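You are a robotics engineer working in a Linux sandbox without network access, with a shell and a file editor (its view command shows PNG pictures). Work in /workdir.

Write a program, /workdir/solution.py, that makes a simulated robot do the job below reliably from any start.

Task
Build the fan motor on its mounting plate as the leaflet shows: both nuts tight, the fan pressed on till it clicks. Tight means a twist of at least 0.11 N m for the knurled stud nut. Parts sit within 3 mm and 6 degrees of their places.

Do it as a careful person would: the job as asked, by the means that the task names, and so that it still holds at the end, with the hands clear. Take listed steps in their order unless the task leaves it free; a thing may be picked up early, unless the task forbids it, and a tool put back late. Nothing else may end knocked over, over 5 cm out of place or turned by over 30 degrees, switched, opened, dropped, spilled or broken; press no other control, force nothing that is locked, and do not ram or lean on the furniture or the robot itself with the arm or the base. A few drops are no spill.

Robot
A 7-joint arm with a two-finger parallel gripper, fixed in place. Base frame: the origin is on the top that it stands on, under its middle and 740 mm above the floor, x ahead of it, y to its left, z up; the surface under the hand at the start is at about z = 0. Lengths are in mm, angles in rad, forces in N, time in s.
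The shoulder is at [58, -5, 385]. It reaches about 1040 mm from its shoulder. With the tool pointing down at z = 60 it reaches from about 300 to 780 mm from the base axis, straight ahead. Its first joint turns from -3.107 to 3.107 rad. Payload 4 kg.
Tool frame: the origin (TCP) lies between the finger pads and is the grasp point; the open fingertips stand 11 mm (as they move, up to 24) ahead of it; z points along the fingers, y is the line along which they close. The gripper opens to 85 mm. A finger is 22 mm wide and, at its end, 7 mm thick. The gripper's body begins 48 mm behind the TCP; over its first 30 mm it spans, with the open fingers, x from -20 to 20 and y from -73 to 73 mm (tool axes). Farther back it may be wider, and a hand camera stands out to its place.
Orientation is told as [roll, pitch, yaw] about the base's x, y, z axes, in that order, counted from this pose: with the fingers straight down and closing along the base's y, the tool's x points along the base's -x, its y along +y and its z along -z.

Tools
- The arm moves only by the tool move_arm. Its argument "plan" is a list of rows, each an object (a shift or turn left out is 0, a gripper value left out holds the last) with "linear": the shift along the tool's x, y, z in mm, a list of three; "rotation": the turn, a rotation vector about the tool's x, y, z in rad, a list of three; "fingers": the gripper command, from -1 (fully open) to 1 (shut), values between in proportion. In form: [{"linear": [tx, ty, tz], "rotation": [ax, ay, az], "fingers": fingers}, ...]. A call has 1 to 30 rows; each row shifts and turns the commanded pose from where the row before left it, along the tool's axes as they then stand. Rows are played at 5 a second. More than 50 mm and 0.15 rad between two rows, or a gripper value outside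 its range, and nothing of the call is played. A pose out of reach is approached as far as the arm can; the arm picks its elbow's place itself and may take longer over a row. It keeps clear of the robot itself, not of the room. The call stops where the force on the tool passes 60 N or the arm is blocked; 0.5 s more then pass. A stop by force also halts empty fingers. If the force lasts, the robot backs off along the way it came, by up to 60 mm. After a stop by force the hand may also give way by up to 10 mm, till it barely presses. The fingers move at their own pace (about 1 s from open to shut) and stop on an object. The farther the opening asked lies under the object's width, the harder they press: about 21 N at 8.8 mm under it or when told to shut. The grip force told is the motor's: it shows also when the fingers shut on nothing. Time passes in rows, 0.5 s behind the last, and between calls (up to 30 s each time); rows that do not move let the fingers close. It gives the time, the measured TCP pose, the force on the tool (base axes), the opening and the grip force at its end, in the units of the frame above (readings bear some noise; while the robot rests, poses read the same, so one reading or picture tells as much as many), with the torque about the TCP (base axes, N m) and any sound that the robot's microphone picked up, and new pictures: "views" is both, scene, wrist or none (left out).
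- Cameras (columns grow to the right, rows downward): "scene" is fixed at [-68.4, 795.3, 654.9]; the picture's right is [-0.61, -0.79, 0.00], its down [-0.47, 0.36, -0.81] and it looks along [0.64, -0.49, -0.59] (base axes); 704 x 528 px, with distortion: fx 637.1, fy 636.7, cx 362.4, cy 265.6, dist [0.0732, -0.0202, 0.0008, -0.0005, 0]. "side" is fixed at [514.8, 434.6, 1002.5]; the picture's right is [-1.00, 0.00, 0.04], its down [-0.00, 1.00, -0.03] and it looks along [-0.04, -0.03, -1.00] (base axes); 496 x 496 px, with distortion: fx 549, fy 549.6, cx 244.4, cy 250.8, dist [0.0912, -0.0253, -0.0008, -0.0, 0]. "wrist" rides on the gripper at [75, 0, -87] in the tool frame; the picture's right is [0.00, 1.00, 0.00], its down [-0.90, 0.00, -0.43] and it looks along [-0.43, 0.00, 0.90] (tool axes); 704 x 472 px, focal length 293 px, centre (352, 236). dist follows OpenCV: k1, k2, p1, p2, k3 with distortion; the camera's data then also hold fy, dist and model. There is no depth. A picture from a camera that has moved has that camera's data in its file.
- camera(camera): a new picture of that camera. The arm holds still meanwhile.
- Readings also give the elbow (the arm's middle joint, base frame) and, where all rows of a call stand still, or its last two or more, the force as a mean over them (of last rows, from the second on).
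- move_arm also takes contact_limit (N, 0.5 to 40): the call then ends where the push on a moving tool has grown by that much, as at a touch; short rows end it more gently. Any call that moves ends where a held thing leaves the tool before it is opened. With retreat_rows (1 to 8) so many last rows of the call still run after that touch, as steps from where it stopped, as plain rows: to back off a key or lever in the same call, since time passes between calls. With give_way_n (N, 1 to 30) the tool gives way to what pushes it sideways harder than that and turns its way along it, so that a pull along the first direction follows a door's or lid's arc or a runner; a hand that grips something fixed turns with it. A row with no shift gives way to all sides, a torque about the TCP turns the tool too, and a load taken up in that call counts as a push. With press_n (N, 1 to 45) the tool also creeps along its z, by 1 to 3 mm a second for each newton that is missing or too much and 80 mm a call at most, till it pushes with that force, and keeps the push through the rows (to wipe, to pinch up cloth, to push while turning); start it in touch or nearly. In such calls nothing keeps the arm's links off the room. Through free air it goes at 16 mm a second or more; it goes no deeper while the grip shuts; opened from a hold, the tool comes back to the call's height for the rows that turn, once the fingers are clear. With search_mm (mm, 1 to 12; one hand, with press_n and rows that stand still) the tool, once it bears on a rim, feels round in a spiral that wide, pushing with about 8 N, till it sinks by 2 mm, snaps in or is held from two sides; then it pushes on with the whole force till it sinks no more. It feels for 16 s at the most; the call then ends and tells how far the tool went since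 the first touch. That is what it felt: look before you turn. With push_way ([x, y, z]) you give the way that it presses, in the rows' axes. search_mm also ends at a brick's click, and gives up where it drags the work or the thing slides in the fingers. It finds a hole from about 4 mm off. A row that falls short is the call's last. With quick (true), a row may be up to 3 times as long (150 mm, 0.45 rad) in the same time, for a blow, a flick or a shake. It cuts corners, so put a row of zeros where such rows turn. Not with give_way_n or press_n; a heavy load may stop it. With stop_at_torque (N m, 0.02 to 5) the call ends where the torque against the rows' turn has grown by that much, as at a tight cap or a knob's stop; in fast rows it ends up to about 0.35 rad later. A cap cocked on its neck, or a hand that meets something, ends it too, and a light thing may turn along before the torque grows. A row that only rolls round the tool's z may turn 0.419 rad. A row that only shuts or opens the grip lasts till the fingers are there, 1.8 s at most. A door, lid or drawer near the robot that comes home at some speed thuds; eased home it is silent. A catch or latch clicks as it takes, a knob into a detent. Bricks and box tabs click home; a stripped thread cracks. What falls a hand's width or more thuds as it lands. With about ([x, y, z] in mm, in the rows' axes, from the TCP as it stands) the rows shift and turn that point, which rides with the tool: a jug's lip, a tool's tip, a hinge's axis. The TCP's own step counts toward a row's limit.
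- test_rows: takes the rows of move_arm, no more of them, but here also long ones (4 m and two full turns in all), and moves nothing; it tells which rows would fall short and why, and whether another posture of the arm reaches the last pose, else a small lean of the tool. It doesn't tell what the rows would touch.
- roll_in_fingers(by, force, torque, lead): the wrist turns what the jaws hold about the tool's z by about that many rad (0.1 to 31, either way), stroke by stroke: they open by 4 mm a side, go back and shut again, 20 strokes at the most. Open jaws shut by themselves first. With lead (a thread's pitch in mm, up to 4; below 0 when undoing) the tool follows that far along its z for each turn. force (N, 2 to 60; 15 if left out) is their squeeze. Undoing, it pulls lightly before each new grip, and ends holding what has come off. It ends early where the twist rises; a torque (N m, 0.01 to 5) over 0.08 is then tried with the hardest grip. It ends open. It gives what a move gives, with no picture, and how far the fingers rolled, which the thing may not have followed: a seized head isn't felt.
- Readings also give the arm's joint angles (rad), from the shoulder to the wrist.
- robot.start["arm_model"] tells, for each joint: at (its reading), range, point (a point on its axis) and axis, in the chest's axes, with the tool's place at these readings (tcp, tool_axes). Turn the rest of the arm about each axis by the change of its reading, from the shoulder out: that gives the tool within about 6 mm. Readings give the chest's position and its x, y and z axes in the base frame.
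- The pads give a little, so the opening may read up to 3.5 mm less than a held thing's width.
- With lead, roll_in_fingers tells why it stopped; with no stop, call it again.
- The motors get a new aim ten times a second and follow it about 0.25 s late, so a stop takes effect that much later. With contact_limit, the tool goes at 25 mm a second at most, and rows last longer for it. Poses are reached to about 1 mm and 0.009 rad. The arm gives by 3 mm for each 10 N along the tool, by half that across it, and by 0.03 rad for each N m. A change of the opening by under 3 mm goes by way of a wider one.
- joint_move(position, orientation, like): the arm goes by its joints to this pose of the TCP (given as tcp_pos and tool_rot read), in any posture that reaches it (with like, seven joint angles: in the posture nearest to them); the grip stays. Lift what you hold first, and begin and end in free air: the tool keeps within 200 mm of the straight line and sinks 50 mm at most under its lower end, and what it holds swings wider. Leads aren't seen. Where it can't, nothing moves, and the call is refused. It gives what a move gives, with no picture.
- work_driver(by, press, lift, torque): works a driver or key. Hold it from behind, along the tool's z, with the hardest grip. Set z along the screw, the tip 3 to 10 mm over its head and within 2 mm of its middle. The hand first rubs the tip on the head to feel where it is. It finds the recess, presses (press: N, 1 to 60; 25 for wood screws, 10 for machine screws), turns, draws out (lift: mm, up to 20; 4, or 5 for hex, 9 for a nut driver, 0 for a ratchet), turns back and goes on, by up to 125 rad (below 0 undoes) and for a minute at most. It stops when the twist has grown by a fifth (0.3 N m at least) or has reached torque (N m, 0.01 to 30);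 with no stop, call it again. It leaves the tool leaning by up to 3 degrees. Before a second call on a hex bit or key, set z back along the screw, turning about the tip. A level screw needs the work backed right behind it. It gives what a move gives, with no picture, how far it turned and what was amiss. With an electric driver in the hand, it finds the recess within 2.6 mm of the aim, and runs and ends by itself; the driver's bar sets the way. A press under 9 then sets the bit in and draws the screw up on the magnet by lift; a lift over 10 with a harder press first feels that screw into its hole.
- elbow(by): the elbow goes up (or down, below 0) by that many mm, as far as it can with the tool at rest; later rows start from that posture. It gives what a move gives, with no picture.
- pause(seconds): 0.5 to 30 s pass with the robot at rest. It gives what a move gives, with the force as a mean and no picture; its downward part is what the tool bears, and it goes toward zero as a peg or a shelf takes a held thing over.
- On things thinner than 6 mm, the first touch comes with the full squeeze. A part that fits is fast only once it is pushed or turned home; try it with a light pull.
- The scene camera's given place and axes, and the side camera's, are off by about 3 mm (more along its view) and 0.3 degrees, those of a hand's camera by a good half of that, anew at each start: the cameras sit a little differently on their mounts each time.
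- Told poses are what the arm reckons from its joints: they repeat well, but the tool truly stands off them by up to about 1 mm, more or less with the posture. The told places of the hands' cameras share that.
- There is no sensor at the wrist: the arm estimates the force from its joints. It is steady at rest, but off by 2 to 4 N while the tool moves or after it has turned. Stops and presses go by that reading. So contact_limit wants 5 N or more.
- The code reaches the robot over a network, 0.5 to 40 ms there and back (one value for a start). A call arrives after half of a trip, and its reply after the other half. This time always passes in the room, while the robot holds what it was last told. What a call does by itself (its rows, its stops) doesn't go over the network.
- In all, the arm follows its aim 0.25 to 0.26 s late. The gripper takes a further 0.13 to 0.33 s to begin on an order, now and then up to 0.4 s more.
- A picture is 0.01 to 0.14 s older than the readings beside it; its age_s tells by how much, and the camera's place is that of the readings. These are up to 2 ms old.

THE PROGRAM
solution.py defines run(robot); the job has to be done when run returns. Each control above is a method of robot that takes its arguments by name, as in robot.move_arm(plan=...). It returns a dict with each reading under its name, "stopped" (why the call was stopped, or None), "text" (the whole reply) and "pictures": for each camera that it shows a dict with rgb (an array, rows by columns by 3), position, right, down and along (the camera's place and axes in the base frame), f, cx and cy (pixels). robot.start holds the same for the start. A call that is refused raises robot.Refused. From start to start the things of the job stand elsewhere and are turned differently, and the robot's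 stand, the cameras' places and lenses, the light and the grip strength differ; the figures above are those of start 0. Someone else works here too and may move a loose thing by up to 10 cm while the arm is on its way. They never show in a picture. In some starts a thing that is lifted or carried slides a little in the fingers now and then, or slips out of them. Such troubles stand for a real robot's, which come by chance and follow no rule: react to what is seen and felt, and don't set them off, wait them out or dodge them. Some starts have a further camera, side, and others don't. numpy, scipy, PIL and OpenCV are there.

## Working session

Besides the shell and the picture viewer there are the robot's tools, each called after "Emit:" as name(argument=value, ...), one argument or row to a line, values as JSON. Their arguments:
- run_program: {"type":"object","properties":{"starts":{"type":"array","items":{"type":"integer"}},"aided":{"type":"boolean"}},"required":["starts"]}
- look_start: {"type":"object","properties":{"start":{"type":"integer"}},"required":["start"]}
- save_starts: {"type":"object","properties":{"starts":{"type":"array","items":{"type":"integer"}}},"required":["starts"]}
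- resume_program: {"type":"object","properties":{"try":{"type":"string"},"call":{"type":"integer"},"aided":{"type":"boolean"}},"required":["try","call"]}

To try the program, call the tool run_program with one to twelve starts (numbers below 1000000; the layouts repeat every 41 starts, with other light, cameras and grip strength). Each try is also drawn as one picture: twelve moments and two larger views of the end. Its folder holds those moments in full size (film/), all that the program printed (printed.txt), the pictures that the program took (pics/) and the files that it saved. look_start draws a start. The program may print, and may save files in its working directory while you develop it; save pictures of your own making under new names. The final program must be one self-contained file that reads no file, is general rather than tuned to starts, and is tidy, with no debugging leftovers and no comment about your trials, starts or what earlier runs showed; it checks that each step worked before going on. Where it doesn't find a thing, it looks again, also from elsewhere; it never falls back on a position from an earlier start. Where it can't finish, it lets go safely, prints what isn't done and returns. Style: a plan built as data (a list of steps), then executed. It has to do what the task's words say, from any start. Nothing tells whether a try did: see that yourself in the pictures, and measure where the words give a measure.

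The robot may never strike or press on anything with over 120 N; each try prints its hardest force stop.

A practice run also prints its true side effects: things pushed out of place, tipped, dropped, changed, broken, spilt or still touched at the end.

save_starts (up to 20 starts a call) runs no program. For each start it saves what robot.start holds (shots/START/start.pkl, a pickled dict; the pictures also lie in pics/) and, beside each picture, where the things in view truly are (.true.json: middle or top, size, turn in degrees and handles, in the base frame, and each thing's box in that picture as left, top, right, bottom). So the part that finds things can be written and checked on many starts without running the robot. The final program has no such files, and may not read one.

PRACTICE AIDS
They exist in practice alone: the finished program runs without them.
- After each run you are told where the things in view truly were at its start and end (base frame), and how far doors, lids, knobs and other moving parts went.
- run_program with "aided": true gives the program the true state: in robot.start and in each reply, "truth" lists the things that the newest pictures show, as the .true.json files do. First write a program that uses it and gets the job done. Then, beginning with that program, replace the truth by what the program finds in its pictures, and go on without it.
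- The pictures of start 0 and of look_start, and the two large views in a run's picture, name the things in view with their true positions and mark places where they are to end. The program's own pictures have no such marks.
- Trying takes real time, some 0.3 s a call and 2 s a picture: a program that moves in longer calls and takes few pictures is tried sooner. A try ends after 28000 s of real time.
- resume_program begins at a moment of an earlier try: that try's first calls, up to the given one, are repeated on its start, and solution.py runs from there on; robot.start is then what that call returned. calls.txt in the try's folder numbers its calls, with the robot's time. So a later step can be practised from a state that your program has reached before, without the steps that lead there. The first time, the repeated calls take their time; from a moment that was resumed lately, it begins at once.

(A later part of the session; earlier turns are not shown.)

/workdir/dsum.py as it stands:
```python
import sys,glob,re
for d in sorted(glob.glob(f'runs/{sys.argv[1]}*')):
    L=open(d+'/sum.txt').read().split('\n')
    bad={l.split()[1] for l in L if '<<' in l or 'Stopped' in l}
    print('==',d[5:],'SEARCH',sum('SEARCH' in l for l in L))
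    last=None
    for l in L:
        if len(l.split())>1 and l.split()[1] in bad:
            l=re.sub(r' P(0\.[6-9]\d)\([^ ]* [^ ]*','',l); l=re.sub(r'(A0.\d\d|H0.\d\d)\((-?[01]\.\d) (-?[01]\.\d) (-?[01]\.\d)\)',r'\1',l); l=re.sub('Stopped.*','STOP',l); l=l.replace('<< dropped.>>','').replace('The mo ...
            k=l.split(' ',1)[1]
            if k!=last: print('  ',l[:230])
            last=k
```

Emit:
run_program(
  starts=[59,60,61,62,63,64,65,66,67,68,69,70],
  aided=true,
)

```text
start 59: the program ran to its end; ended at 1086 s after 697 calls; force stops 0; side effects: none; picture: runs/026_start59/film.png
truly, at the start (base frame, mm): bearing bracket middle [686.0, 361.0, 19.0], turned 177.0 degrees; bearing bracket middle [582.0, 366.0, 19.0], turned 177.0 degrees; stud spacer middle [305.0, 327.0, 15.0], turned -155.0 degrees; stud spacer middle [267.0, 310.0, 15.0], turned -155.0 degrees; stud spacer middle [285.0, 370.0, 15.0], turned -155.0 degrees; stud spacer middle [247.0, 352.0, 15.0], turned -155.0 degrees; laminated motor frame middle [679.0, 271.0, 17.0], turned 177.0 degrees; field coil middle [579.0, 275.0, 24.0], turned -177.0 degrees; rotor middle [134.0, 368.0, 63.0], turned -155.0 degrees; knurled stud nut middle [251.0, 420.0, 14.0], turned -155.0 degrees; knurled stud nut middle [204.0, 398.0, 14.0], turned -155.0 degrees; fan middle [178.0, 291.0, 21.0], turned -155.0 degrees; rotor board middle [209.0, 343.0, 12.0], turned -155.0 degrees
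truly, at the end (base frame, mm): bearing bracket middle [440.0, 304.0, 84.0], turned 180.0 degrees; bearing bracket middle [441.0, 304.0, 30.0], turned 180.0 degrees; stud spacer middle [469.0, 304.0, 41.0], turned -155.0 degrees; stud spacer middle [469.0, 304.0, 73.0], turned -154.0 degrees; stud spacer middle [411.0, 304.0, 41.0], turned -155.0 degrees; stud spacer middle [412.0, 304.0, 73.0], turned -155.0 degrees; laminated motor frame middle [440.0, 320.0, 57.0], turned 180.0 degrees; field coil middle [440.0, 346.0, 57.0], turned 180.0 degrees; rotor middle [440.0, 304.0, 73.0], turned -156.0 degrees; knurled stud nut middle [469.0, 304.0, 94.0], turned 174.0 degrees; knurled stud nut middle [411.0, 304.0, 94.0], turned 172.0 degrees; fan middle [438.0, 304.0, 127.0], turned 179.0 degrees; motor mounting plate middle [440.0, 320.0, 52.0], turned 180.0 degrees; motor leaflet middle [427.0, 59.0, 133.0], turned 172.0 degrees; core board middle [631.0, 307.0, 8.0], turned 177.0 degrees; rotor board middle [209.0, 343.0, 12.0], turned -155.0 degrees
The motor is built: both nuts are tight and the fan has clicked on.

start 60: the program ran to its end; ended at 1051 s after 678 calls; force stops 0; side effects: none; picture: runs/026_start60/film.png
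truly, at the start (base frame, mm): bearing bracket middle [680.0, 405.0, 19.0], turned -161.0 degrees; bearing bracket middle [582.0, 371.0, 19.0], turned -161.0 degrees; stud spacer middle [304.0, 291.0, 15.0], turned -173.0 degrees; stud spacer middle [262.0, 286.0, 15.0], turned -173.0 degrees; stud spacer middle [298.0, 338.0, 15.0], turned -173.0 degrees; stud spacer middle [256.0, 332.0, 15.0], turned -173.0 degrees; laminated motor frame middle [708.0, 320.0, 17.0], turned -161.0 degrees; field coil middle [614.0, 286.0, 24.0], turned -155.0 degrees; rotor middle [153.0, 381.0, 63.0], turned -173.0 degrees; knurled stud nut middle [280.0, 396.0, 14.0], turned -173.0 degrees; knurled stud nut middle [229.0, 389.0, 14.0], turned -173.0 degrees; fan middle [172.0, 295.0, 21.0], turned -173.0 degrees; motor leaflet middle [425.0, 100.0, 133.0], turned -179.0 degrees; motor mounting plate middle [440.0, 320.0, 52.0], turned -180.0 degrees; core board middle [650.0, 335.0, 8.0], turned -161.0 degrees; rotor board middle [217.0, 335.0, 12.0], turned -173.0 degrees
truly, at the end (base frame, mm): bearing bracket middle [440.0, 304.0, 84.0], turned 180.0 degrees; bearing bracket middle [440.0, 304.0, 30.0], turned 180.0 degrees; stud spacer middle [469.0, 304.0, 41.0], turned -173.0 degrees; stud spacer middle [469.0, 304.0, 73.0], turned -173.0 degrees; stud spacer middle [411.0, 304.0, 41.0], turned -172.0 degrees; stud spacer middle [411.0, 305.0, 73.0], turned -172.0 degrees; laminated motor frame middle [440.0, 320.0, 57.0], turned 180.0 degrees; field coil middle [440.0, 346.0, 57.0], turned 180.0 degrees; rotor middle [440.0, 304.0, 73.0], turned -172.0 degrees; knurled stud nut middle [469.0, 304.0, 94.0], turned 164.0 degrees; knurled stud nut middle [411.0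, 304.0, 94.0], turned 163.0 degrees; fan middle [438.0, 304.0, 127.0], turned 180.0 degrees; motor mounting plate middle [440.0, 320.0, 52.0], turned 180.0 degrees; motor leaflet middle [425.0, 100.0, 133.0], turned -179.0 degrees; core board middle [650.0, 335.0, 8.0], turned -161.0 degrees; rotor board middle [217.0, 336.0, 12.0], turned -172.0 degrees
The motor is built: both nuts are tight and the fan has clicked on.

start 61: the program ran to its end; ended at 1068 s after 696 calls; force stops 0; side effects: none; picture: runs/026_start61/film.png
truly, at the start (base frame, mm): bearing bracket middle [717.0, 366.0, 19.0], turned 173.0 degrees; bearing bracket middle [614.0, 379.0, 19.0], turned 173.0 degrees; stud spacer middle [293.0, 252.0, 15.0], turned 174.0 degrees; stud spacer middle [251.0, 256.0, 15.0], turned 174.0 degrees; stud spacer middle [297.0, 299.0, 15.0], turned 174.0 degrees; stud spacer middle [255.0, 303.0, 15.0], turned 174.0 degrees; laminated motor frame middle [704.0, 277.0, 17.0], turned 173.0 degrees; field coil middle [605.0, 289.0, 24.0], turned 179.0 degrees; rotor middle [166.0, 374.0, 63.0], turned 174.0 degrees; knurled stud nut middle [293.0, 359.0, 14.0], turned 174.0 degrees; knurled stud nut middle [241.0, 364.0, 14.0], turned 174.0 degrees; fan middle [165.0, 285.0, 21.0], turned 174.0 degrees; motor mounting plate middle [440.0, 320.0, 52.0], turned 180.0 degrees; rotor board middle [218.0, 314.0, 12.0], turned 174.0 degrees; motor leaflet middle [443.0, 83.0, 133.0], turned 179.0 degrees; core board middle [659.0, 317.0, 8.0], turned 173.0 degrees
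truly, at the end (base frame, mm): bearing bracket middle [440.0, 304.0, 84.0], turned 180.0 degrees; bearing bracket middle [440.0, 304.0, 30.0], turned 180.0 degrees; stud spacer middle [411.0, 305.0, 41.0], turned 172.0 degrees; stud spacer middle [411.0, 304.0, 73.0], turned 173.0 degrees; stud spacer middle [469.0, 304.0, 41.0], turned 173.0 degrees; stud spacer middle [469.0, 304.0, 73.0], turned 173.0 degrees; laminated motor frame middle [440.0, 320.0, 57.0], turned 179.0 degrees; field coil middle [441.0, 346.0, 57.0], turned 180.0 degrees; rotor middle [440.0, 304.0, 73.0], turned 173.0 degrees; knurled stud nut middle [469.0, 304.0, 94.0], turned 147.0 degrees; knurled stud nut middle [411.0, 304.0, 94.0], turned 145.0 degrees; fan middle [438.0, 304.0, 127.0], turned 180.0 degrees; motor mounting plate middle [440.0, 320.0, 52.0], turned 180.0 degrees; motor leaflet middle [443.0, 83.0, 133.0], turned 179.0 degrees; core board middle [659.0, 317.0, 8.0], turned 173.0 degrees; rotor board middle [218.0, 314.0, 12.0], turned 174.0 degrees
The motor is built: both nuts are tight and the fan has clicked on.

start 62: the program ran to its end; ended at 1080 s after 697 calls; force stops 0; side effects: none; picture: runs/026_start62/film.png
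truly, at the start (base frame, mm): bearing bracket middle [708.0, 374.0, 19.0], turned -179.0 degrees; bearing bracket middle [604.0, 373.0, 19.0], turned -179.0 degrees; stud spacer middle [320.0, 284.0, 15.0], turned -173.0 degrees; stud spacer middle [278.0, 279.0, 15.0], turned -173.0 degrees; stud spacer middle [314.0, 331.0, 15.0], turned -173.0 degrees; stud spacer middle [272.0, 326.0, 15.0], turned -173.0 degrees; laminated motor frame middle [707.0, 284.0, 17.0], turned -179.0 degrees; field coil middle [607.0, 282.0, 24.0], turned -173.0 degrees; rotor middle [170.0, 376.0, 63.0], turned -173.0 degrees; knurled stud nut middle [297.0, 389.0, 14.0], turned -173.0 degrees; knurled stud nut middle [246.0, 383.0, 14.0], turned -173.0 degrees; fan middle [188.0, 290.0, 21.0], turned -173.0 degrees; rotor board middle [234.0, 330.0, 12.0], turned -173.0 degrees; motor mounting plate middle [440.0, 320.0, 52.0], turned 180.0 degrees
truly, at the end (base frame, mm): bearing bracket middle [440.0, 304.0, 84.0], turned 180.0 degrees; bearing bracket middle [440.0, 304.0, 30.0], turned 180.0 degrees; stud spacer middle [469.0, 304.0, 41.0], turned -173.0 degrees; stud spacer middle [469.0, 304.0, 73.0], turned -173.0 degrees; stud spacer middle [411.0, 304.0, 41.0], turned -174.0 degrees; stud spacer middle [412.0, 304.0, 73.0], turned -173.0 degrees; laminated motor frame middle [440.0, 320.0, 57.0], turned 180.0 degrees; field coil middle [440.0, 346.0, 57.0], turned -180.0 degrees; rotor middle [440.0, 304.0, 73.0], turned -169.0 degrees; knurled stud nut middle [469.0, 304.0, 94.0], turned 165.0 degrees; knurled stud nut middle [411.0, 304.0, 94.0], turned 163.0 degrees; fan middle [438.0, 304.0, 127.0], turned 180.0 degrees; motor mounting plate middle [440.0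, 320.0, 52.0], turned 180.0 degrees; motor leaflet middle [465.0, 58.0, 133.0], turned -171.0 degrees; rotor board middle [234.0, 330.0, 12.0], turned -173.0 degrees; core board middle [657.0, 317.0, 8.0], turned -179.0 degrees
The motor is built: both nuts are tight and the fan has clicked on.

start 63: the program ran to its end; ended at 1067 s after 695 calls; force stops 0; side effects: none; picture: runs/026_start63/film.png
truly, at the start (base frame, mm): bearing bracket middle [769.0, 361.0, 19.0], turned 158.0 degrees; bearing bracket middle [673.0, 400.0, 19.0], turned 158.0 degrees; stud spacer middle [365.0, 242.0, 15.0], turned 173.0 degrees; stud spacer middle [324.0, 247.0, 15.0], turned 173.0 degrees; stud spacer middle [371.0, 288.0, 15.0], turned 173.0 degrees; stud spacer middle [329.0, 293.0, 15.0], turned 173.0 degrees; laminated motor frame middle [733.0, 278.0, 17.0], turned 158.0 degrees; field coil middle [640.0, 315.0, 24.0], turned 164.0 degrees; rotor middle [242.0, 366.0, 63.0], turned 173.0 degrees; knurled stud nut middle [368.0, 349.0, 14.0], turned 173.0 degrees; knurled stud nut middle [317.0, 355.0, 14.0], turned 173.0 degrees; fan middle [239.0, 278.0, 21.0], turned 173.0 degrees; rotor board middle [293.0, 306.0, 12.0], turned 173.0 degrees; motor mounting plate middle [490.0, 320.0, 52.0], turned 180.0 degrees; motor leaflet middle [462.0, 68.0, 133.0], turned -174.0 degrees
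truly, at the end (base frame, mm): bearing bracket middle [490.0, 304.0, 84.0], turned 180.0 degrees; bearing bracket middle [490.0, 304.0, 30.0], turned 180.0 degrees; stud spacer middle [461.0, 304.0, 41.0], turned 173.0 degrees; stud spacer middle [461.0, 304.0, 73.0], turned 172.0 degrees; stud spacer middle [519.0, 304.0, 41.0], turned 173.0 degrees; stud spacer middle [519.0, 304.0, 73.0], turned 172.0 degrees; laminated motor frame middle [490.0, 320.0, 57.0], turned 180.0 degrees; field coil middle [490.0, 346.0, 57.0], turned 180.0 degrees; rotor middle [490.0, 305.0, 73.0], turned 173.0 degrees; knurled stud nut middle [519.0, 304.0, 94.0], turned 153.0 degrees; knurled stud nut middle [461.0, 304.0, 94.0], turned 150.0 degrees; fan middle [488.0, 305.0, 127.0], turned 180.0 degrees; motor mounting plate middle [490.0, 320.0, 52.0], turned 180.0 degrees; motor leaflet middle [462.0, 68.0, 133.0], turned -174.0 degrees; rotor board middle [293.0, 306.0, 12.0], turned 173.0 degrees; core board middle [700.0, 329.0, 8.0], turned 158.0 degrees
The motor is built: both nuts are tight and the fan has clicked on.

start 64: the program ran to its end; ended at 1063 s after 695 calls; force stops 0; side effects: none; picture: runs/026_start64/film.png
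truly, at the start (base frame, mm): bearing bracket middle [700.0, 359.0, 19.0], turned 175.0 degrees; bearing bracket middle [597.0, 369.0, 19.0], turned 175.0 degrees; stud spacer middle [309.0, 285.0, 15.0], turned 176.0 degrees; stud spacer middle [267.0, 288.0, 15.0], turned 176.0 degrees; stud spacer middle [312.0, 332.0, 15.0], turned 176.0 degrees; stud spacer middle [270.0, 335.0, 15.0], turned 176.0 degrees; laminated motor frame middle [690.0, 270.0, 17.0], turned 175.0 degrees; field coil middle [590.0, 278.0, 24.0], turned -179.0 degrees; rotor middle [178.0, 403.0, 63.0], turned 176.0 degrees; knurled stud nut middle [306.0, 392.0, 14.0], turned 176.0 degrees; knurled stud nut middle [254.0, 396.0, 14.0], turned 176.0 degrees; fan middle [180.0, 314.0, 21.0], turned 176.0 degrees; rotor board middle [232.0, 345.0, 12.0], turned 176.0 degrees; motor mounting plate middle [440.0, 320.0, 52.0], turned 180.0 degrees
truly, at the end (base frame, mm): bearing bracket middle [440.0, 304.0, 84.0], turned 179.0 degrees; bearing bracket middle [440.0, 304.0, 30.0], turned -180.0 degrees; stud spacer middle [411.0, 304.0, 41.0], turned 176.0 degrees; stud spacer middle [411.0, 304.0, 73.0], turned 174.0 degrees; stud spacer middle [469.0, 304.0, 41.0], turned 176.0 degrees; stud spacer middle [469.0, 304.0, 73.0], turned 175.0 degrees; laminated motor frame middle [440.0, 320.0, 57.0], turned 180.0 degrees; field coil middle [441.0, 346.0, 57.0], turned 180.0 degrees; rotor middle [440.0, 304.0, 73.0], turned 176.0 degrees; knurled stud nut middle [469.0, 304.0, 94.0], turned 145.0 degrees; knurled stud nut middle [411.0, 304.0, 94.0], turned 143.0 degrees; fan middle [438.0, 304.0, 127.0], turned 180.0 degrees; motor mounting plate middle [440.0, 320.0, 52.0], turned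 180.0 degrees; motor leaflet middle [451.0, 59.0, 133.0], turned 177.0 degrees; core board middle [643.0, 308.0, 8.0], turned 175.0 degrees; rotor board middle [232.0, 345.0, 12.0], turned 176.0 degrees
The motor is built: both nuts are tight and the fan has clicked on.

start 65: the program ran to its end; ended at 1057 s after 698 calls; force stops 0; side effects: none; picture: runs/026_start65/film.png
truly, at the start (base frame, mm): bearing bracket middle [704.0, 365.0, 19.0], turned -180.0 degrees; bearing bracket middle [600.0, 365.0, 19.0], turned -180.0 degrees; stud spacer middle [320.0, 242.0, 15.0], turned 173.0 degrees; stud spacer middle [278.0, 247.0, 15.0], turned 173.0 degrees; stud spacer middle [326.0, 289.0, 15.0], turned 173.0 degrees; stud spacer middle [284.0, 294.0, 15.0], turned 173.0 degrees; laminated motor frame middle [703.0, 275.0, 17.0], turned -180.0 degrees; field coil middle [603.0, 274.0, 24.0], turned -174.0 degrees; rotor middle [196.0, 367.0, 63.0], turned 173.0 degrees; knurled stud nut middle [323.0, 350.0, 14.0], turned 173.0 degrees; knurled stud nut middle [271.0, 356.0, 14.0], turned 173.0 degrees; fan middle [193.0, 279.0, 21.0], turned 173.0 degrees; rotor board middle [247.0, 307.0, 12.0], turned 173.0 degrees; motor mounting plate middle [440.0, 320.0, 52.0], turned -180.0 degrees
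truly, at the end (base frame, mm): bearing bracket middle [440.0, 304.0, 84.0], turned 180.0 degrees; bearing bracket middle [440.0, 304.0, 30.0], turned -180.0 degrees; stud spacer middle [411.0, 304.0, 41.0], turned 173.0 degrees; stud spacer middle [411.0, 305.0, 73.0], turned 172.0 degrees; stud spacer middle [468.0, 304.0, 41.0], turned 171.0 degrees; stud spacer middle [469.0, 304.0, 73.0], turned 172.0 degrees; laminated motor frame middle [440.0, 320.0, 57.0], turned 180.0 degrees; field coil middle [441.0, 346.0, 57.0], turned 180.0 degrees; rotor middle [440.0, 304.0, 73.0], turned 172.0 degrees; knurled stud nut middle [469.0, 304.0, 94.0], turned 144.0 degrees; knurled stud nut middle [411.0, 304.0, 94.0], turned 142.0 degrees; fan middle [438.0, 304.0, 127.0], turned 179.0 degrees; motor mounting plate middle [440.0, 320.0, 52.0], turned 180.0 degrees; motor leaflet middle [437.0, 70.0, 133.0], turned 178.0 degrees; rotor board middle [247.0, 307.0, 12.0], turned 173.0 degrees; core board middle [653.0, 309.0, 8.0], turned -180.0 degrees
The motor is built: both nuts are tight and the fan has clicked on.

start 66: the program ran to its end; ended at 1060 s after 699 calls; force stops 0; side effects: none; picture: runs/026_start66/film.png
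truly, at the start (base frame, mm): bearing bracket middle [728.0, 348.0, 19.0], turned 177.0 degrees; bearing bracket middle [624.0, 354.0, 19.0], turned 177.0 degrees; stud spacer middle [317.0, 269.0, 15.0], turned 173.0 degrees; stud spacer middle [275.0, 275.0, 15.0], turned 173.0 degrees; stud spacer middle [323.0, 316.0, 15.0], turned 173.0 degrees; stud spacer middle [281.0, 321.0, 15.0], turned 173.0 degrees; laminated motor frame middle [721.0, 258.0, 17.0], turned 177.0 degrees; field coil middle [621.0, 263.0, 24.0], turned -177.0 degrees; rotor middle [193.0, 394.0, 63.0], turned 173.0 degrees; knurled stud nut middle [320.0, 377.0, 14.0], turned 173.0 degrees; knurled stud nut middle [268.0, 383.0, 14.0], turned 173.0 degrees; fan middle [190.0, 306.0, 21.0], turned 173.0 degrees; motor leaflet middle [451.0, 77.0, 133.0], turned -177.0 degrees; motor mounting plate middle [440.0, 320.0, 52.0], turned 180.0 degrees; rotor board middle [244.0, 334.0, 12.0], turned 173.0 degrees; core board middle [673.0, 295.0, 8.0], turned 177.0 degrees
truly, at the end (base frame, mm): bearing bracket middle [441.0, 304.0, 84.0], turned 180.0 degrees; bearing bracket middle [441.0, 304.0, 30.0], turned -180.0 degrees; stud spacer middle [412.0, 304.0, 41.0], turned 173.0 degrees; stud spacer middle [411.0, 304.0, 73.0], turned 173.0 degrees; stud spacer middle [469.0, 304.0, 41.0], turned 173.0 degrees; stud spacer middle [469.0, 304.0, 73.0], turned 173.0 degrees; laminated motor frame middle [440.0, 320.0, 57.0], turned 180.0 degrees; field coil middle [441.0, 346.0, 57.0], turned 180.0 degrees; rotor middle [440.0, 304.0, 73.0], turned 172.0 degrees; knurled stud nut middle [469.0, 304.0, 94.0], turned 156.0 degrees; knurled stud nut middle [411.0, 304.0, 94.0], turned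 152.0 degrees; fan middle [438.0, 304.0, 127.0], turned 179.0 degrees; motor mounting plate middle [440.0, 320.0, 52.0], turned 180.0 degrees; motor leaflet middle [451.0, 77.0, 133.0], turned -177.0 degrees; rotor board middle [244.0, 334.0, 12.0], turned 173.0 degrees; core board middle [673.0, 295.0, 8.0], turned 177.0 degrees
The motor is built: both nuts are tight and the fan has clicked on.

start 67: the program ran to its end; ended at 1110 s after 718 calls; force stops 0; side effects: none; picture: runs/026_start67/film.png
truly, at the start (base frame, mm): bearing bracket middle [738.0, 363.0, 19.0], turned 176.0 degrees; bearing bracket middle [634.0, 370.0, 19.0], turned 176.0 degrees; stud spacer middle [310.0, 268.0, 15.0], turned 177.0 degrees; stud spacer middle [268.0, 270.0, 15.0], turned 177.0 degrees; stud spacer middle [312.0, 315.0, 15.0], turned 177.0 degrees; stud spacer middle [270.0, 317.0, 15.0], turned 177.0 degrees; laminated motor frame middle [730.0, 274.0, 17.0], turned 176.0 degrees; field coil middle [630.0, 279.0, 24.0], turned -178.0 degrees; rotor middle [177.0, 383.0, 63.0], turned 177.0 degrees; knurled stud nut middle [305.0, 375.0, 14.0], turned 177.0 degrees; knurled stud nut middle [253.0, 378.0, 14.0], turned 177.0 degrees; fan middle [180.0, 295.0, 21.0], turned 177.0 degrees; rotor board middle [232.0, 327.0, 12.0], turned 177.0 degrees
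truly, at the end (base frame, mm): bearing bracket middle [440.0, 304.0, 84.0], turned 179.0 degrees; bearing bracket middle [440.0, 304.0, 30.0], turned -180.0 degrees; stud spacer middle [411.0, 304.0, 41.0], turned 180.0 degrees; stud spacer middle [411.0, 305.0, 73.0], turned 179.0 degrees; stud spacer middle [469.0, 304.0, 41.0], turned 177.0 degrees; stud spacer middle [469.0, 304.0, 73.0], turned 176.0 degrees; laminated motor frame middle [440.0, 320.0, 57.0], turned 180.0 degrees; field coil middle [440.0, 346.0, 57.0], turned 180.0 degrees; rotor middle [440.0, 304.0, 73.0], turned -170.0 degrees; knurled stud nut middle [469.0, 304.0, 94.0], turned 156.0 degrees; knurled stud nut middle [411.0, 304.0, 94.0], turned 153.0 degrees; fan middle [438.0, 304.0, 127.0], turned 179.0 degrees; motor mounting plate middle [440.0, 320.0, 52.0], turned 180.0 degrees; motor leaflet middle [463.0, 97.0, 133.0], turned 178.0 degrees; rotor board middle [232.0, 327.0, 12.0], turned 177.0 degrees; core board middle [682.0, 311.0, 8.0], turned 176.0 degrees
Setback with the rotor: it does not go onto its place.
The motor is built: both nuts are tight and the fan has clicked on.

start 68: the program ran to its end; ended at 1063 s after 697 calls; force stops 0; side effects: none; picture: runs/026_start68/film.png
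truly, at the start (base frame, mm): bearing bracket middle [721.0, 390.0, 19.0], turned 172.0 degrees; bearing bracket middle [618.0, 405.0, 19.0], turned 172.0 degrees; stud spacer middle [338.0, 264.0, 15.0], turned -174.0 degrees; stud spacer middle [296.0, 260.0, 15.0], turned -174.0 degrees; stud spacer middle [334.0, 311.0, 15.0], turned -174.0 degrees; stud spacer middle [292.0, 307.0, 15.0], turned -174.0 degrees; laminated motor frame middle [706.0, 301.0, 17.0], turned 172.0 degrees; field coil middle [607.0, 314.0, 24.0], turned 178.0 degrees; rotor middle [190.0, 359.0, 63.0], turned -174.0 degrees; knurled stud nut middle [318.0, 369.0, 14.0], turned -174.0 degrees; knurled stud nut middle [266.0, 364.0, 14.0], turned -174.0 degrees; fan middle [207.0, 272.0, 21.0], turned -174.0 degrees; rotor board middle [253.0, 311.0, 12.0], turned -174.0 degrees; motor mounting plate middle [440.0, 320.0, 52.0], turned 180.0 degrees; motor leaflet middle [433.0, 88.0, 133.0], turned -177.0 degrees
truly, at the end (base frame, mm): bearing bracket middle [440.0, 304.0, 84.0], turned 180.0 degrees; bearing bracket middle [440.0, 304.0, 30.0], turned 180.0 degrees; stud spacer middle [412.0, 304.0, 41.0], turned -174.0 degrees; stud spacer middle [412.0, 304.0, 73.0], turned -174.0 degrees; stud spacer middle [469.0, 304.0, 41.0], turned -174.0 degrees; stud spacer middle [469.0, 304.0, 73.0], turned -174.0 degrees; laminated motor frame middle [440.0, 320.0, 57.0], turned 180.0 degrees; field coil middle [441.0, 346.0, 57.0], turned 180.0 degrees; rotor middle [440.0, 304.0, 73.0], turned -170.0 degrees; knurled stud nut middle [469.0, 304.0, 94.0], turned 163.0 degrees; knurled stud nut middle [411.0, 304.0, 94.0], turned 161.0 degrees; fan middle [438.0, 304.0, 127.0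], turned -180.0 degrees; motor mounting plate middle [440.0, 320.0, 52.0], turned 180.0 degrees; motor leaflet middle [433.0, 88.0, 133.0], turned -177.0 degrees; rotor board middle [253.0, 311.0, 12.0], turned -174.0 degrees; core board middle [661.0, 342.0, 8.0], turned 172.0 degrees
The motor is built: both nuts are tight and the fan has clicked on.

start 69: the program ran to its end; ended at 1089 s after 720 calls; force stops 0; side effects: none; picture: runs/026_start69/film.png
truly, at the start (base frame, mm): bearing bracket middle [721.0, 388.0, 19.0], turned 178.0 degrees; bearing bracket middle [617.0, 392.0, 19.0], turned 178.0 degrees; stud spacer middle [336.0, 273.0, 15.0], turned -174.0 degrees; stud spacer middle [294.0, 268.0, 15.0], turned -174.0 degrees; stud spacer middle [331.0, 320.0, 15.0], turned -174.0 degrees; stud spacer middle [289.0, 315.0, 15.0], turned -174.0 degrees; laminated motor frame middle [715.0, 298.0, 17.0], turned 178.0 degrees; field coil middle [615.0, 301.0, 24.0], turned -176.0 degrees; rotor middle [187.0, 366.0, 63.0], turned -174.0 degrees; knurled stud nut middle [314.0, 378.0, 14.0], turned -174.0 degrees; knurled stud nut middle [262.0, 372.0, 14.0], turned -174.0 degrees; fan middle [204.0, 279.0, 21.0], turned -174.0 degrees; rotor board middle [250.0, 319.0, 12.0], turned -174.0 degrees
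truly, at the end (base frame, mm): bearing bracket middle [440.0, 304.0, 84.0], turned 180.0 degrees; bearing bracket middle [440.0, 304.0, 30.0], turned 180.0 degrees; stud spacer middle [469.0, 304.0, 41.0], turned -173.0 degrees; stud spacer middle [469.0, 304.0, 73.0], turned -174.0 degrees; stud spacer middle [411.0, 304.0, 41.0], turned -174.0 degrees; stud spacer middle [411.0, 304.0, 73.0], turned -174.0 degrees; laminated motor frame middle [441.0, 320.0, 57.0], turned 180.0 degrees; field coil middle [441.0, 346.0, 57.0], turned 180.0 degrees; rotor middle [440.0, 304.0, 73.0], turned -170.0 degrees; knurled stud nut middle [469.0, 304.0, 94.0], turned 167.0 degrees; knurled stud nut middle [411.0, 304.0, 94.0], turned 165.0 degrees; fan middle [438.0, 304.0, 127.0], turned -176.0 degrees; motor mounting plate middle [440.0, 320.0, 52.0], turned 180.0 degrees; motor leaflet middle [445.0, 70.0, 133.0], turned -174.0 degrees; rotor board middle [250.0, 319.0, 12.0], turned -174.0 degrees; core board middle [667.0, 334.0, 8.0], turned 178.0 degrees
Setback with the lower bracket: it slipped out of the fingers.
The motor is built: both nuts are tight and the fan has clicked on.

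start 70: the program ran to its end; ended at 1087 s after 697 calls; force stops 0; side effects: none; picture: runs/026_start70/film.png
truly, at the start (base frame, mm): bearing bracket middle [732.0, 350.0, 19.0], turned 144.0 degrees; bearing bracket middle [647.0, 410.0, 19.0], turned 144.0 degrees; stud spacer middle [333.0, 262.0, 15.0], turned -173.0 degrees; stud spacer middle [292.0, 257.0, 15.0], turned -173.0 degrees; stud spacer middle [328.0, 308.0, 15.0], turned -173.0 degrees; stud spacer middle [286.0, 304.0, 15.0], turned -173.0 degrees; laminated motor frame middle [678.0, 278.0, 17.0], turned 144.0 degrees; field coil middle [596.0, 335.0, 24.0], turned 150.0 degrees; rotor middle [184.0, 354.0, 63.0], turned -173.0 degrees; knurled stud nut middle [311.0, 367.0, 14.0], turned -173.0 degrees; knurled stud nut middle [260.0, 361.0, 14.0], turned -173.0 degrees; fan middle [201.0, 268.0, 21.0], turned -173.0 degrees; motor leaflet middle [458.0, 67.0, 133.0], turned 173.0 degrees; motor mounting plate middle [440.0, 320.0, 52.0], turned 180.0 degrees; rotor board middle [248.0, 307.0, 12.0], turned -173.0 degrees; core board middle [657.0, 334.0, 8.0], turned 144.0 degrees
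truly, at the end (base frame, mm): bearing bracket middle [440.0, 304.0, 84.0], turned 179.0 degrees; bearing bracket middle [440.0, 304.0, 30.0], turned 179.0 degrees; stud spacer middle [411.0, 304.0, 41.0], turned -174.0 degrees; stud spacer middle [411.0, 305.0, 73.0], turned -174.0 degrees; stud spacer middle [469.0, 303.0, 41.0], turned -174.0 degrees; stud spacer middle [469.0, 304.0, 73.0], turned -172.0 degrees; laminated motor frame middle [440.0, 320.0, 57.0], turned 180.0 degrees; field coil middle [440.0, 346.0, 57.0], turned 180.0 degrees; rotor middle [440.0, 304.0, 73.0], turned -174.0 degrees; knurled stud nut middle [469.0, 304.0, 94.0], turned 159.0 degrees; knurled stud nut middle [411.0, 304.0, 94.0], turned 157.0 degrees; fan middle [437.0, 304.0, 127.0], turned 180.0 degrees; motor mounting plate middle [440.0, 320.0, 52.0], turned 180.0 degrees; motor leaflet middle [458.0, 67.0, 133.0], turned 173.0 degrees; rotor board middle [248.0, 307.0, 12.0], turned -173.0 degrees; core board middle [657.0, 334.0, 8.0], turned 144.0 degrees
The motor is built: both nuts are tight and the fan has clicked on.
```

```bash
cd /workdir; cat t22.py t23.py | head -50; for s in 66 69 59; do grep tighten runs/026_start$s/sum.txt; done; grep -l crack runs/026*/trace.txt; grep -h -o "heard[^']*" runs/026*/trace.txt | sort | uniq -c; python3 dsum.py 026
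```

```text
import re,glob,numpy as np
for d in sorted(glob.glob('runs/0{19,20,21}_*'.replace('{19,20,21}','[12][901]'))):
    try: T=open(d+'/trace.txt').read()
    except: continue
    for blk in T.split('===== ')[1:]:
        if 'tighten' not in blk.split('\n')[0]: continue
        ys=[float(m) for m in re.findall(r'NUT .*\] \[([-\d.]+)\]',blk)]
        L=[l for l in blk.split('\n') if re.match(r'\d+ [\d.]+ 4 ',l)]
        rec=[]
        for l in L:
            m=re.search(r'F \[(.*?)\] \[(.*?)\] w ([\d.]+) ([\d.]+)',l); tz=float(m[2].split(',')[2]); rec.append((tz,float(m[3]),float(m[4])))
        g=[r for r in rec if r[2]>5]
        if len(ys)>3: print(d[5:],'dyaw %.1f'%(ys[-1]-ys[0]),'turns',len(ys)-1,'F %.1f'%np.mean([r[2] for r in g[-4:]]),'tz free %.2f+-%.2f tight %.2f+-%.2f'%(np.mean([r[0] for r in g[4:22]]),np.std([r[0] for r in g[4:22]]),np.mean([r[0] for r in g[25:]]),np.std([r[0] for r in g[25:]])), 'diff %.2f'%(np.mean([r[0] for r in g[25:]])-np.mean([r[0] for r in g[4:22]])))
import re,glob,numpy as np
for d in sorted(glob.glob('runs/021_*')):
    T=open(d+'/trace.txt').read()
    for blk in T.split('===== ')[1:]:
        if 'tighten' not in blk.split('\n')[0]: continue
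        rec=[]
        for l in blk.split('\n'):
            m=re.search(r'^\d+ [\d.]+ (\d+) .*F \[(.*?)\] \[(.*?)\] w ([\d.]+) ([\d.]+)',l)
            if m: rec.append((int(m[1]),float(m[3].split(',')[2]),float(m[4]),float(m[5])))
        g=[(a[1]-b[1],a[2],a[3]) for a,b in zip(rec,rec[1:]) if a[0]==4 and a[3]>5]
        g=np.array(g)
        print(d[5:],'F %.0f'%g[-1,2],'free w %.2f+-%.2f dT %.3f | tight w %.2f+-%.2f dT %.3f+-%.3f max %.2f'%(g[4:24,1].mean(),g[4:24,1].std(),g[4:24,0].mean(),g[24:,1].mean(),g[24:,1].std(),g[24:,0].mean(),g[24:,0].std(),g[24:,0].max()))
423 10nut_tighten P0.69(0.3 -1.9 93.77/65/173 92.87/65/175 92.10/62/177 91.26/62/179 90.70/71/-178 90.20/65/-175 88.78/64/-171 89.16/63/161 89.00/60/159
741 12nut_tighten P0.70(0.2 -1.6 93.68/62/173 92.96/65/175 91.86/65/178 91.32/62/-180 90.69/64/-177 90.07/61/-174 88.85/63/-171 89.19/60/158 88.96/62/156
442 10nut_tighten P0.69(-0.5 0.1 92.12/63/-173 91.49/72/-171 90.62/68/-170 89.93/65/-170 88.77/69/-169 88.59/72/-170 87.67/69/-168 87.57/68/173 87.69/66/171
764 12nut_tighten P0.80(-0.1 0.4 92.48/65/-173 91.66/68/-172 90.82/69/-171 90.18/69/-170 89.22/72/-168 88.78/66/-167 87.53/69/-166 87.59/66/170 87.52/70/168
428 10nut_tighten P0.66(-0.2 -0.9 93.37/66/-155 92.55/69/-151 91.63/73/-148 90.72/69/-145 90.08/73/-142 89.61/71/-140 88.14/75/-137 88.69/72/-180 88.44/73/178
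756 12nut_tighten P0.83(0.2 0.1 93.18/60/-155 92.35/66/-152 91.40/66/-148 90.94/66/-145 90.33/68/-143 89.43/65/-140 88.42/70/-138 88.09/65/177 88.46/68/176
     12 heard: snap
== 026_start59 SEARCH 0
== 026_start60 SEARCH 0
== 026_start61 SEARCH 0
== 026_start62 SEARCH 0
== 026_start63 SEARCH 0
== 026_start64 SEARCH 0
== 026_start65 SEARCH 0
== 026_start66 SEARCH 0
== 026_start67 SEARCH 2
== 026_start68 SEARCH 0
== 026_start69 SEARCH 0
== 026_start70 SEARCH 0
```

```bash
cd /workdir && awk '/===== 10nut_tighten/,/===== 11nut/' runs/026_start66/trace.txt | tail -62 | cut -c1-200 | sed 's/e \[[^]]*\]//; s/el .*//'
```

```text
408 600.6 3  [469.2, 304.2, 117.9] [0.002, 0.002, 2.367]  F [-2.1, -0.3, -0.1] [0.0, -0.26, -0.03] w 22.1 0.1 
409 pic 10nut_tighten#49
410 604.9 19  [469.6, 303.6, 117.9] [0.0, -0.003, -2.358]  F [-1.0, -0.7, 1.0] [0.14, -0.02, -0.08] w 22.1 0.0 
411 pic 10nut_tighten#50
NUT 0.64 [469.09, 302.96, 88.78] [-171.0]
412 606.1 1  [469.5, 303.8, 117.9] [0.0, -0.003, -2.358]  F [-1.0, -0.4, -0.3] [0.16, -0.06, -0.09] w 15.6 24.1 
413 607.8 4  [469.8, 303.2, 117.9] [-0.003, 0.002, 2.367]  F [-1.2, -1.0, 0.3] [0.07, -0.12, 0.01] w 16.1 23.8 
414 609.1 1  [469.4, 304.1, 117.7] [0.005, 0.0, 2.366]  F [-1.2, -1.5, 0.8] [0.32, -0.1, -0.01] w 22.1 0.2 
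415 610.8 4  [469.2, 303.2, 117.9] [-0.003, 0.002, -2.354]  F [-1.6, -1.4, -0.2] [0.14, -0.08, -0.12] w 22.1 0.1 
416 611.9 1  [469.0, 303.2, 117.6] [-0.005, 0.002, -2.354]  F [-2.4, -1.8, 0.5] [0.26, -0.06, -0.07] w 16.1 23.7 
417 613.6 4  [469.3, 303.7, 117.6] [0.0, 0.002, 2.362]  F [-1.6, -0.1, 2.0] [-0.05, -0.1, -0.05] w 16.1 23.7 
418 614.7 1  [469.4, 303.7, 117.6] [0.0, 0.002, 2.37]  F [-0.9, 0.5, 0.8] [-0.11, -0.12, -0.06] w 22.1 0.1 
419 616.4 4  [469.6, 303.3, 117.4] [-0.003, -0.004, -2.352]  F [-1.2, 0.4, 0.2] [-0.23, -0.11, -0.17] w 22.1 0.1 
420 617.7 1  [469.5, 303.6, 117.6] [-0.003, -0.004, -2.354]  F [-1.0, 0.4, -0.1] [-0.15, -0.06, -0.17] w 16.1 23.5 
421 619.5 4  [469.2, 303.6, 117.5] [0.001, 0.002, 2.363]  F [0.4, -0.9, 0.0] [0.1, 0.06, 0.0] w 16.1 23.9 
422 620.6 1  [469.2, 303.6, 117.5] [0.001, 0.0, 2.363]  F [-1.1, -0.5, 1.2] [0.13, -0.11, -0.06] w 22.1 0.3 
423 622.4 4  [469.1, 303.4, 117.6] [-0.002, -0.004, -2.353]  F [-0.6, -0.2, 0.7] [0.01, 0.02, -0.07] w 22.1 0.1 
424 623.5 1  [469.2, 303.4, 117.6] [-0.002, -0.004, -2.353]  F [-0.9, -0.5, 2.0] [-0.01, -0.05, -0.09] w 16.1 24.1 
425 625.1 4  [469.2, 303.4, 117.6] [-0.003, 0.002, 2.363]  F [-1.3, -0.6, 2.1] [-0.1, -0.2, -0.08] w 16.1 23.7 
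426 626.5 1  [469.3, 303.5, 117.5] [0.005, -0.002, 2.363]  F [-2.0, -0.7, 0.8] [-0.06, -0.28, -0.05] w 22.1 0.0 
427 627.5 3  [469.4, 303.4, 116.4] [0.005, -0.002, 2.363]  F [-1.6, -0.5, 1.4] [0.0, -0.21, -0.08] w 22.1 0.1 
428 pic 10nut_tighten#51
429 631.9 19  [469.0, 303.3, 115.7] [0.002, 0.002, -2.352]  F [-1.5, -1.2, 0.6] [0.08, -0.09, -0.02] w 22.1 0.1 
430 pic 10nut_tighten#52
NUT 0.64 [469.19, 303.07, 89.16] [161.0]
431 633.3 1  [469.1, 303.3, 115.7] [0.002, 0.002, -2.354]  F [-1.0, -1.1, 1.2] [0.08, -0.06, 0.02] w 16.1 23.7 
432 635.0 4  [469.1, 303.8, 115.7] [-0.005, -0.005, 2.366]  F [-2.2, -1.4, 0.8] [0.09, -0.19, 0.02] w 16.1 23.4 
433 636.1 1  [469.1, 303.9, 115.9] [-0.003, -0.005, 2.366]  F [-1.9, 0.3, 0.9] [-0.11, -0.15, -0.02] w 22.1 0.1 
434 637.8 4  [469.2, 304.0, 115.4] [-0.003, -0.002, -2.351]  F [-2.1, -0.5, 1.0] [0.09, -0.24, -0.08] w 22.1 0.0 
435 638.9 1  [469.5, 303.6, 116.4] [-0.004, -0.002, -2.36]  F [0.5, -0.9, 1.4] [-0.01, -0.03, -0.07] w 16.1 23.6 
436 640.6 4  [469.2, 303.8, 116.3] [0.002, -0.003, 2.367]  F [-0.1, -1.1, 0.9] [0.08, 0.0, -0.02] w 16.1 23.8 
437 641.7 1  [469.2, 303.8, 116.3] [0.002, -0.003, 2.365]  F [0.3, -0.5, 0.5] [0.06, 0.1, -0.12] w 22.1 0.0 
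438 643.5 4  [469.3, 303.4, 115.8] [-0.004, -0.003, -2.351]  F [-0.4, 0.0, -0.7] [0.02, 0.0, -0.12] w 22.1 0.1 
439 644.6 1  [469.3, 303.4, 115.7] [-0.003, -0.004, -2.36]  F [-0.8, -0.1, 1.1] [-0.04, 0.0, -0.12] w 16.1 24.1 
440 646.3 4  [469.3, 303.8, 115.7] [0.0, -0.007, 2.367]  F [-2.1, 0.1, 0.3] [-0.1, -0.11, -0.08] w 16.1 24.1 
441 647.4 1  [469.3, 303.8, 115.7] [0.0, -0.007, 2.367]  F [-2.2, 0.1, 0.8] [-0.05, -0.2, -0.09] w 22.1 0.1 
442 649.1 4  [468.9, 304.3, 115.8] [0.001, -0.002, -2.349]  F [-0.4, -0.8, -0.2] [-0.03, -0.13, -0.06] w 22.1 0.0 
443 650.4 1  [469.1, 303.5, 115.6] [-0.003, 0.0, -2.356]  F [-1.9, -0.1, 0.0] [-0.14, -0.28, -0.06] w 16.1 23.8 
444 652.1 4  [468.8, 304.0, 115.8] [-0.002, -0.003, 2.361]  F [0.1, 0.9, 0.1] [-0.16, 0.12, -0.08] w 16.1 23.8 
445 653.4 1  [468.8, 304.0, 115.8] [-0.002, -0.003, 2.366]  F [-1.0, 1.0, 0.0] [-0.11, -0.01, -0.03] w 22.1 0.1 
446 654.5 3  [469.1, 303.9, 116.6] [-0.002, -0.003, 2.366]  F [-0.3, 0.4, 0.1] [-0.05, 0.14, -0.07] w 22.1 0.1 
447 pic 10nut_tighten#53
448 658.9 19  [469.2, 304.0, 116.4] [-0.002, -0.002, -2.359]  F [-1.1, -0.4, 1.3] [0.0, -0.07, 0.12] w 22.1 0.2 
449 pic 10nut_tighten#54
NUT 0.6 [469.0, 302.75, 89.0] [159.0]
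450 660.3 1  [469.5, 303.6, 116.4] [-0.002, -0.003, -2.359]  F [0.1, -1.8, 0.6] [0.0, -0.03, 0.07] w 16.1 23.8 
451 666.4 28  [469.2, 303.7, 116.3] [-0.003, -0.005, 2.368]  F [-1.9, -2.2, 1.8] [0.28, -0.03, -0.05] w 16.1 23.6 
452 667.5 1  [469.2, 303.7, 116.2] [-0.003, -0.005, 2.368]  F [-1.2, -0.4, 1.3] [0.13, -0.01, -0.11] w 22.1 0.0 
453 669.2 4  [468.7, 304.3, 116.2] [-0.005, 0.0, -2.351]  F [-1.5, 0.5, 0.3] [-0.1, -0.15, -0.04] w 22.1 0.1 
454 670.5 1  [469.6, 303.7, 116.4] [-0.003, 0.002, -2.353]  F [-1.8, -1.8, 2.1] [-0.04, -0.26, -0.07] w 16.1 24.1 
455 676.6 28  [469.2, 303.7, 116.2] [-0.004, -0.003, 2.372]  F [-1.2, -1.8, 0.2] [0.28, -0.22, -0.05] w 16.1 24.0 
456 677.9 1  [469.2, 303.7, 116.2] [-0.004, -0.003, 2.372]  F [-1.0, -1.3, 0.5] [0.21, -0.1, -0.1] w 22.1 0.0 
457 679.6 4  [469.7, 304.0, 116.3] [-0.002, -0.004, -2.348]  F [-1.3, -1.2, 0.7] [0.04, -0.07, 0.01] w 22.1 0.0 
458 680.9 1  [469.7, 303.9, 116.1] [-0.002, -0.003, -2.358]  F [-0.7, -2.3, 1.0] [0.07, -0.08, 0.03] w 16.1 23.5 
459 687.0 28  [469.1, 303.8, 116.1] [-0.004, -0.003, 2.376]  F [-0.7, -0.5, 1.5] [-0.12, -0.02, -0.01] w 16.1 23.8 
460 688.1 1  [469.1, 303.8, 116.0] [-0.003, -0.003, 2.367]  F [-2.3, -0.2, 0.6] [-0.13, -0.24, -0.06] w 22.1 0.1 
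461 689.8 4  [469.6, 304.1, 116.6] [-0.002, -0.002, -2.351]  F [-1.4, 0.1, 0.5] [0.02, -0.19, -0.26] w 22.1 0.1 
462 691.1 1  [469.7, 304.0, 116.5] [-0.002, -0.002, -2.351]  F [-1.0, 0.0, 0.9] [-0.12, -0.13, -0.28] w 16.1 23.6 
463 697.2 28  [469.1, 303.8, 116.4] [-0.003, -0.002, 2.372]  F [-1.7, -0.8, 1.1] [0.07, -0.18, 0.01] w 16.1 23.1 
464 698.3 1  [469.1, 303.8, 116.3] [-0.003, -0.002, 2.372]  F [-2.1, -0.8, 1.3] [0.08, -0.22, -0.09] w 22.1 0.0 
465 699.4 3  [469.4, 303.9, 164.8] [-0.005, -0.002, 2.372]  F [-2.0, -0.7, 0.2] [0.05, -0.2, -0.09] w 22.1 0.0 
===== 11nut_mount
```

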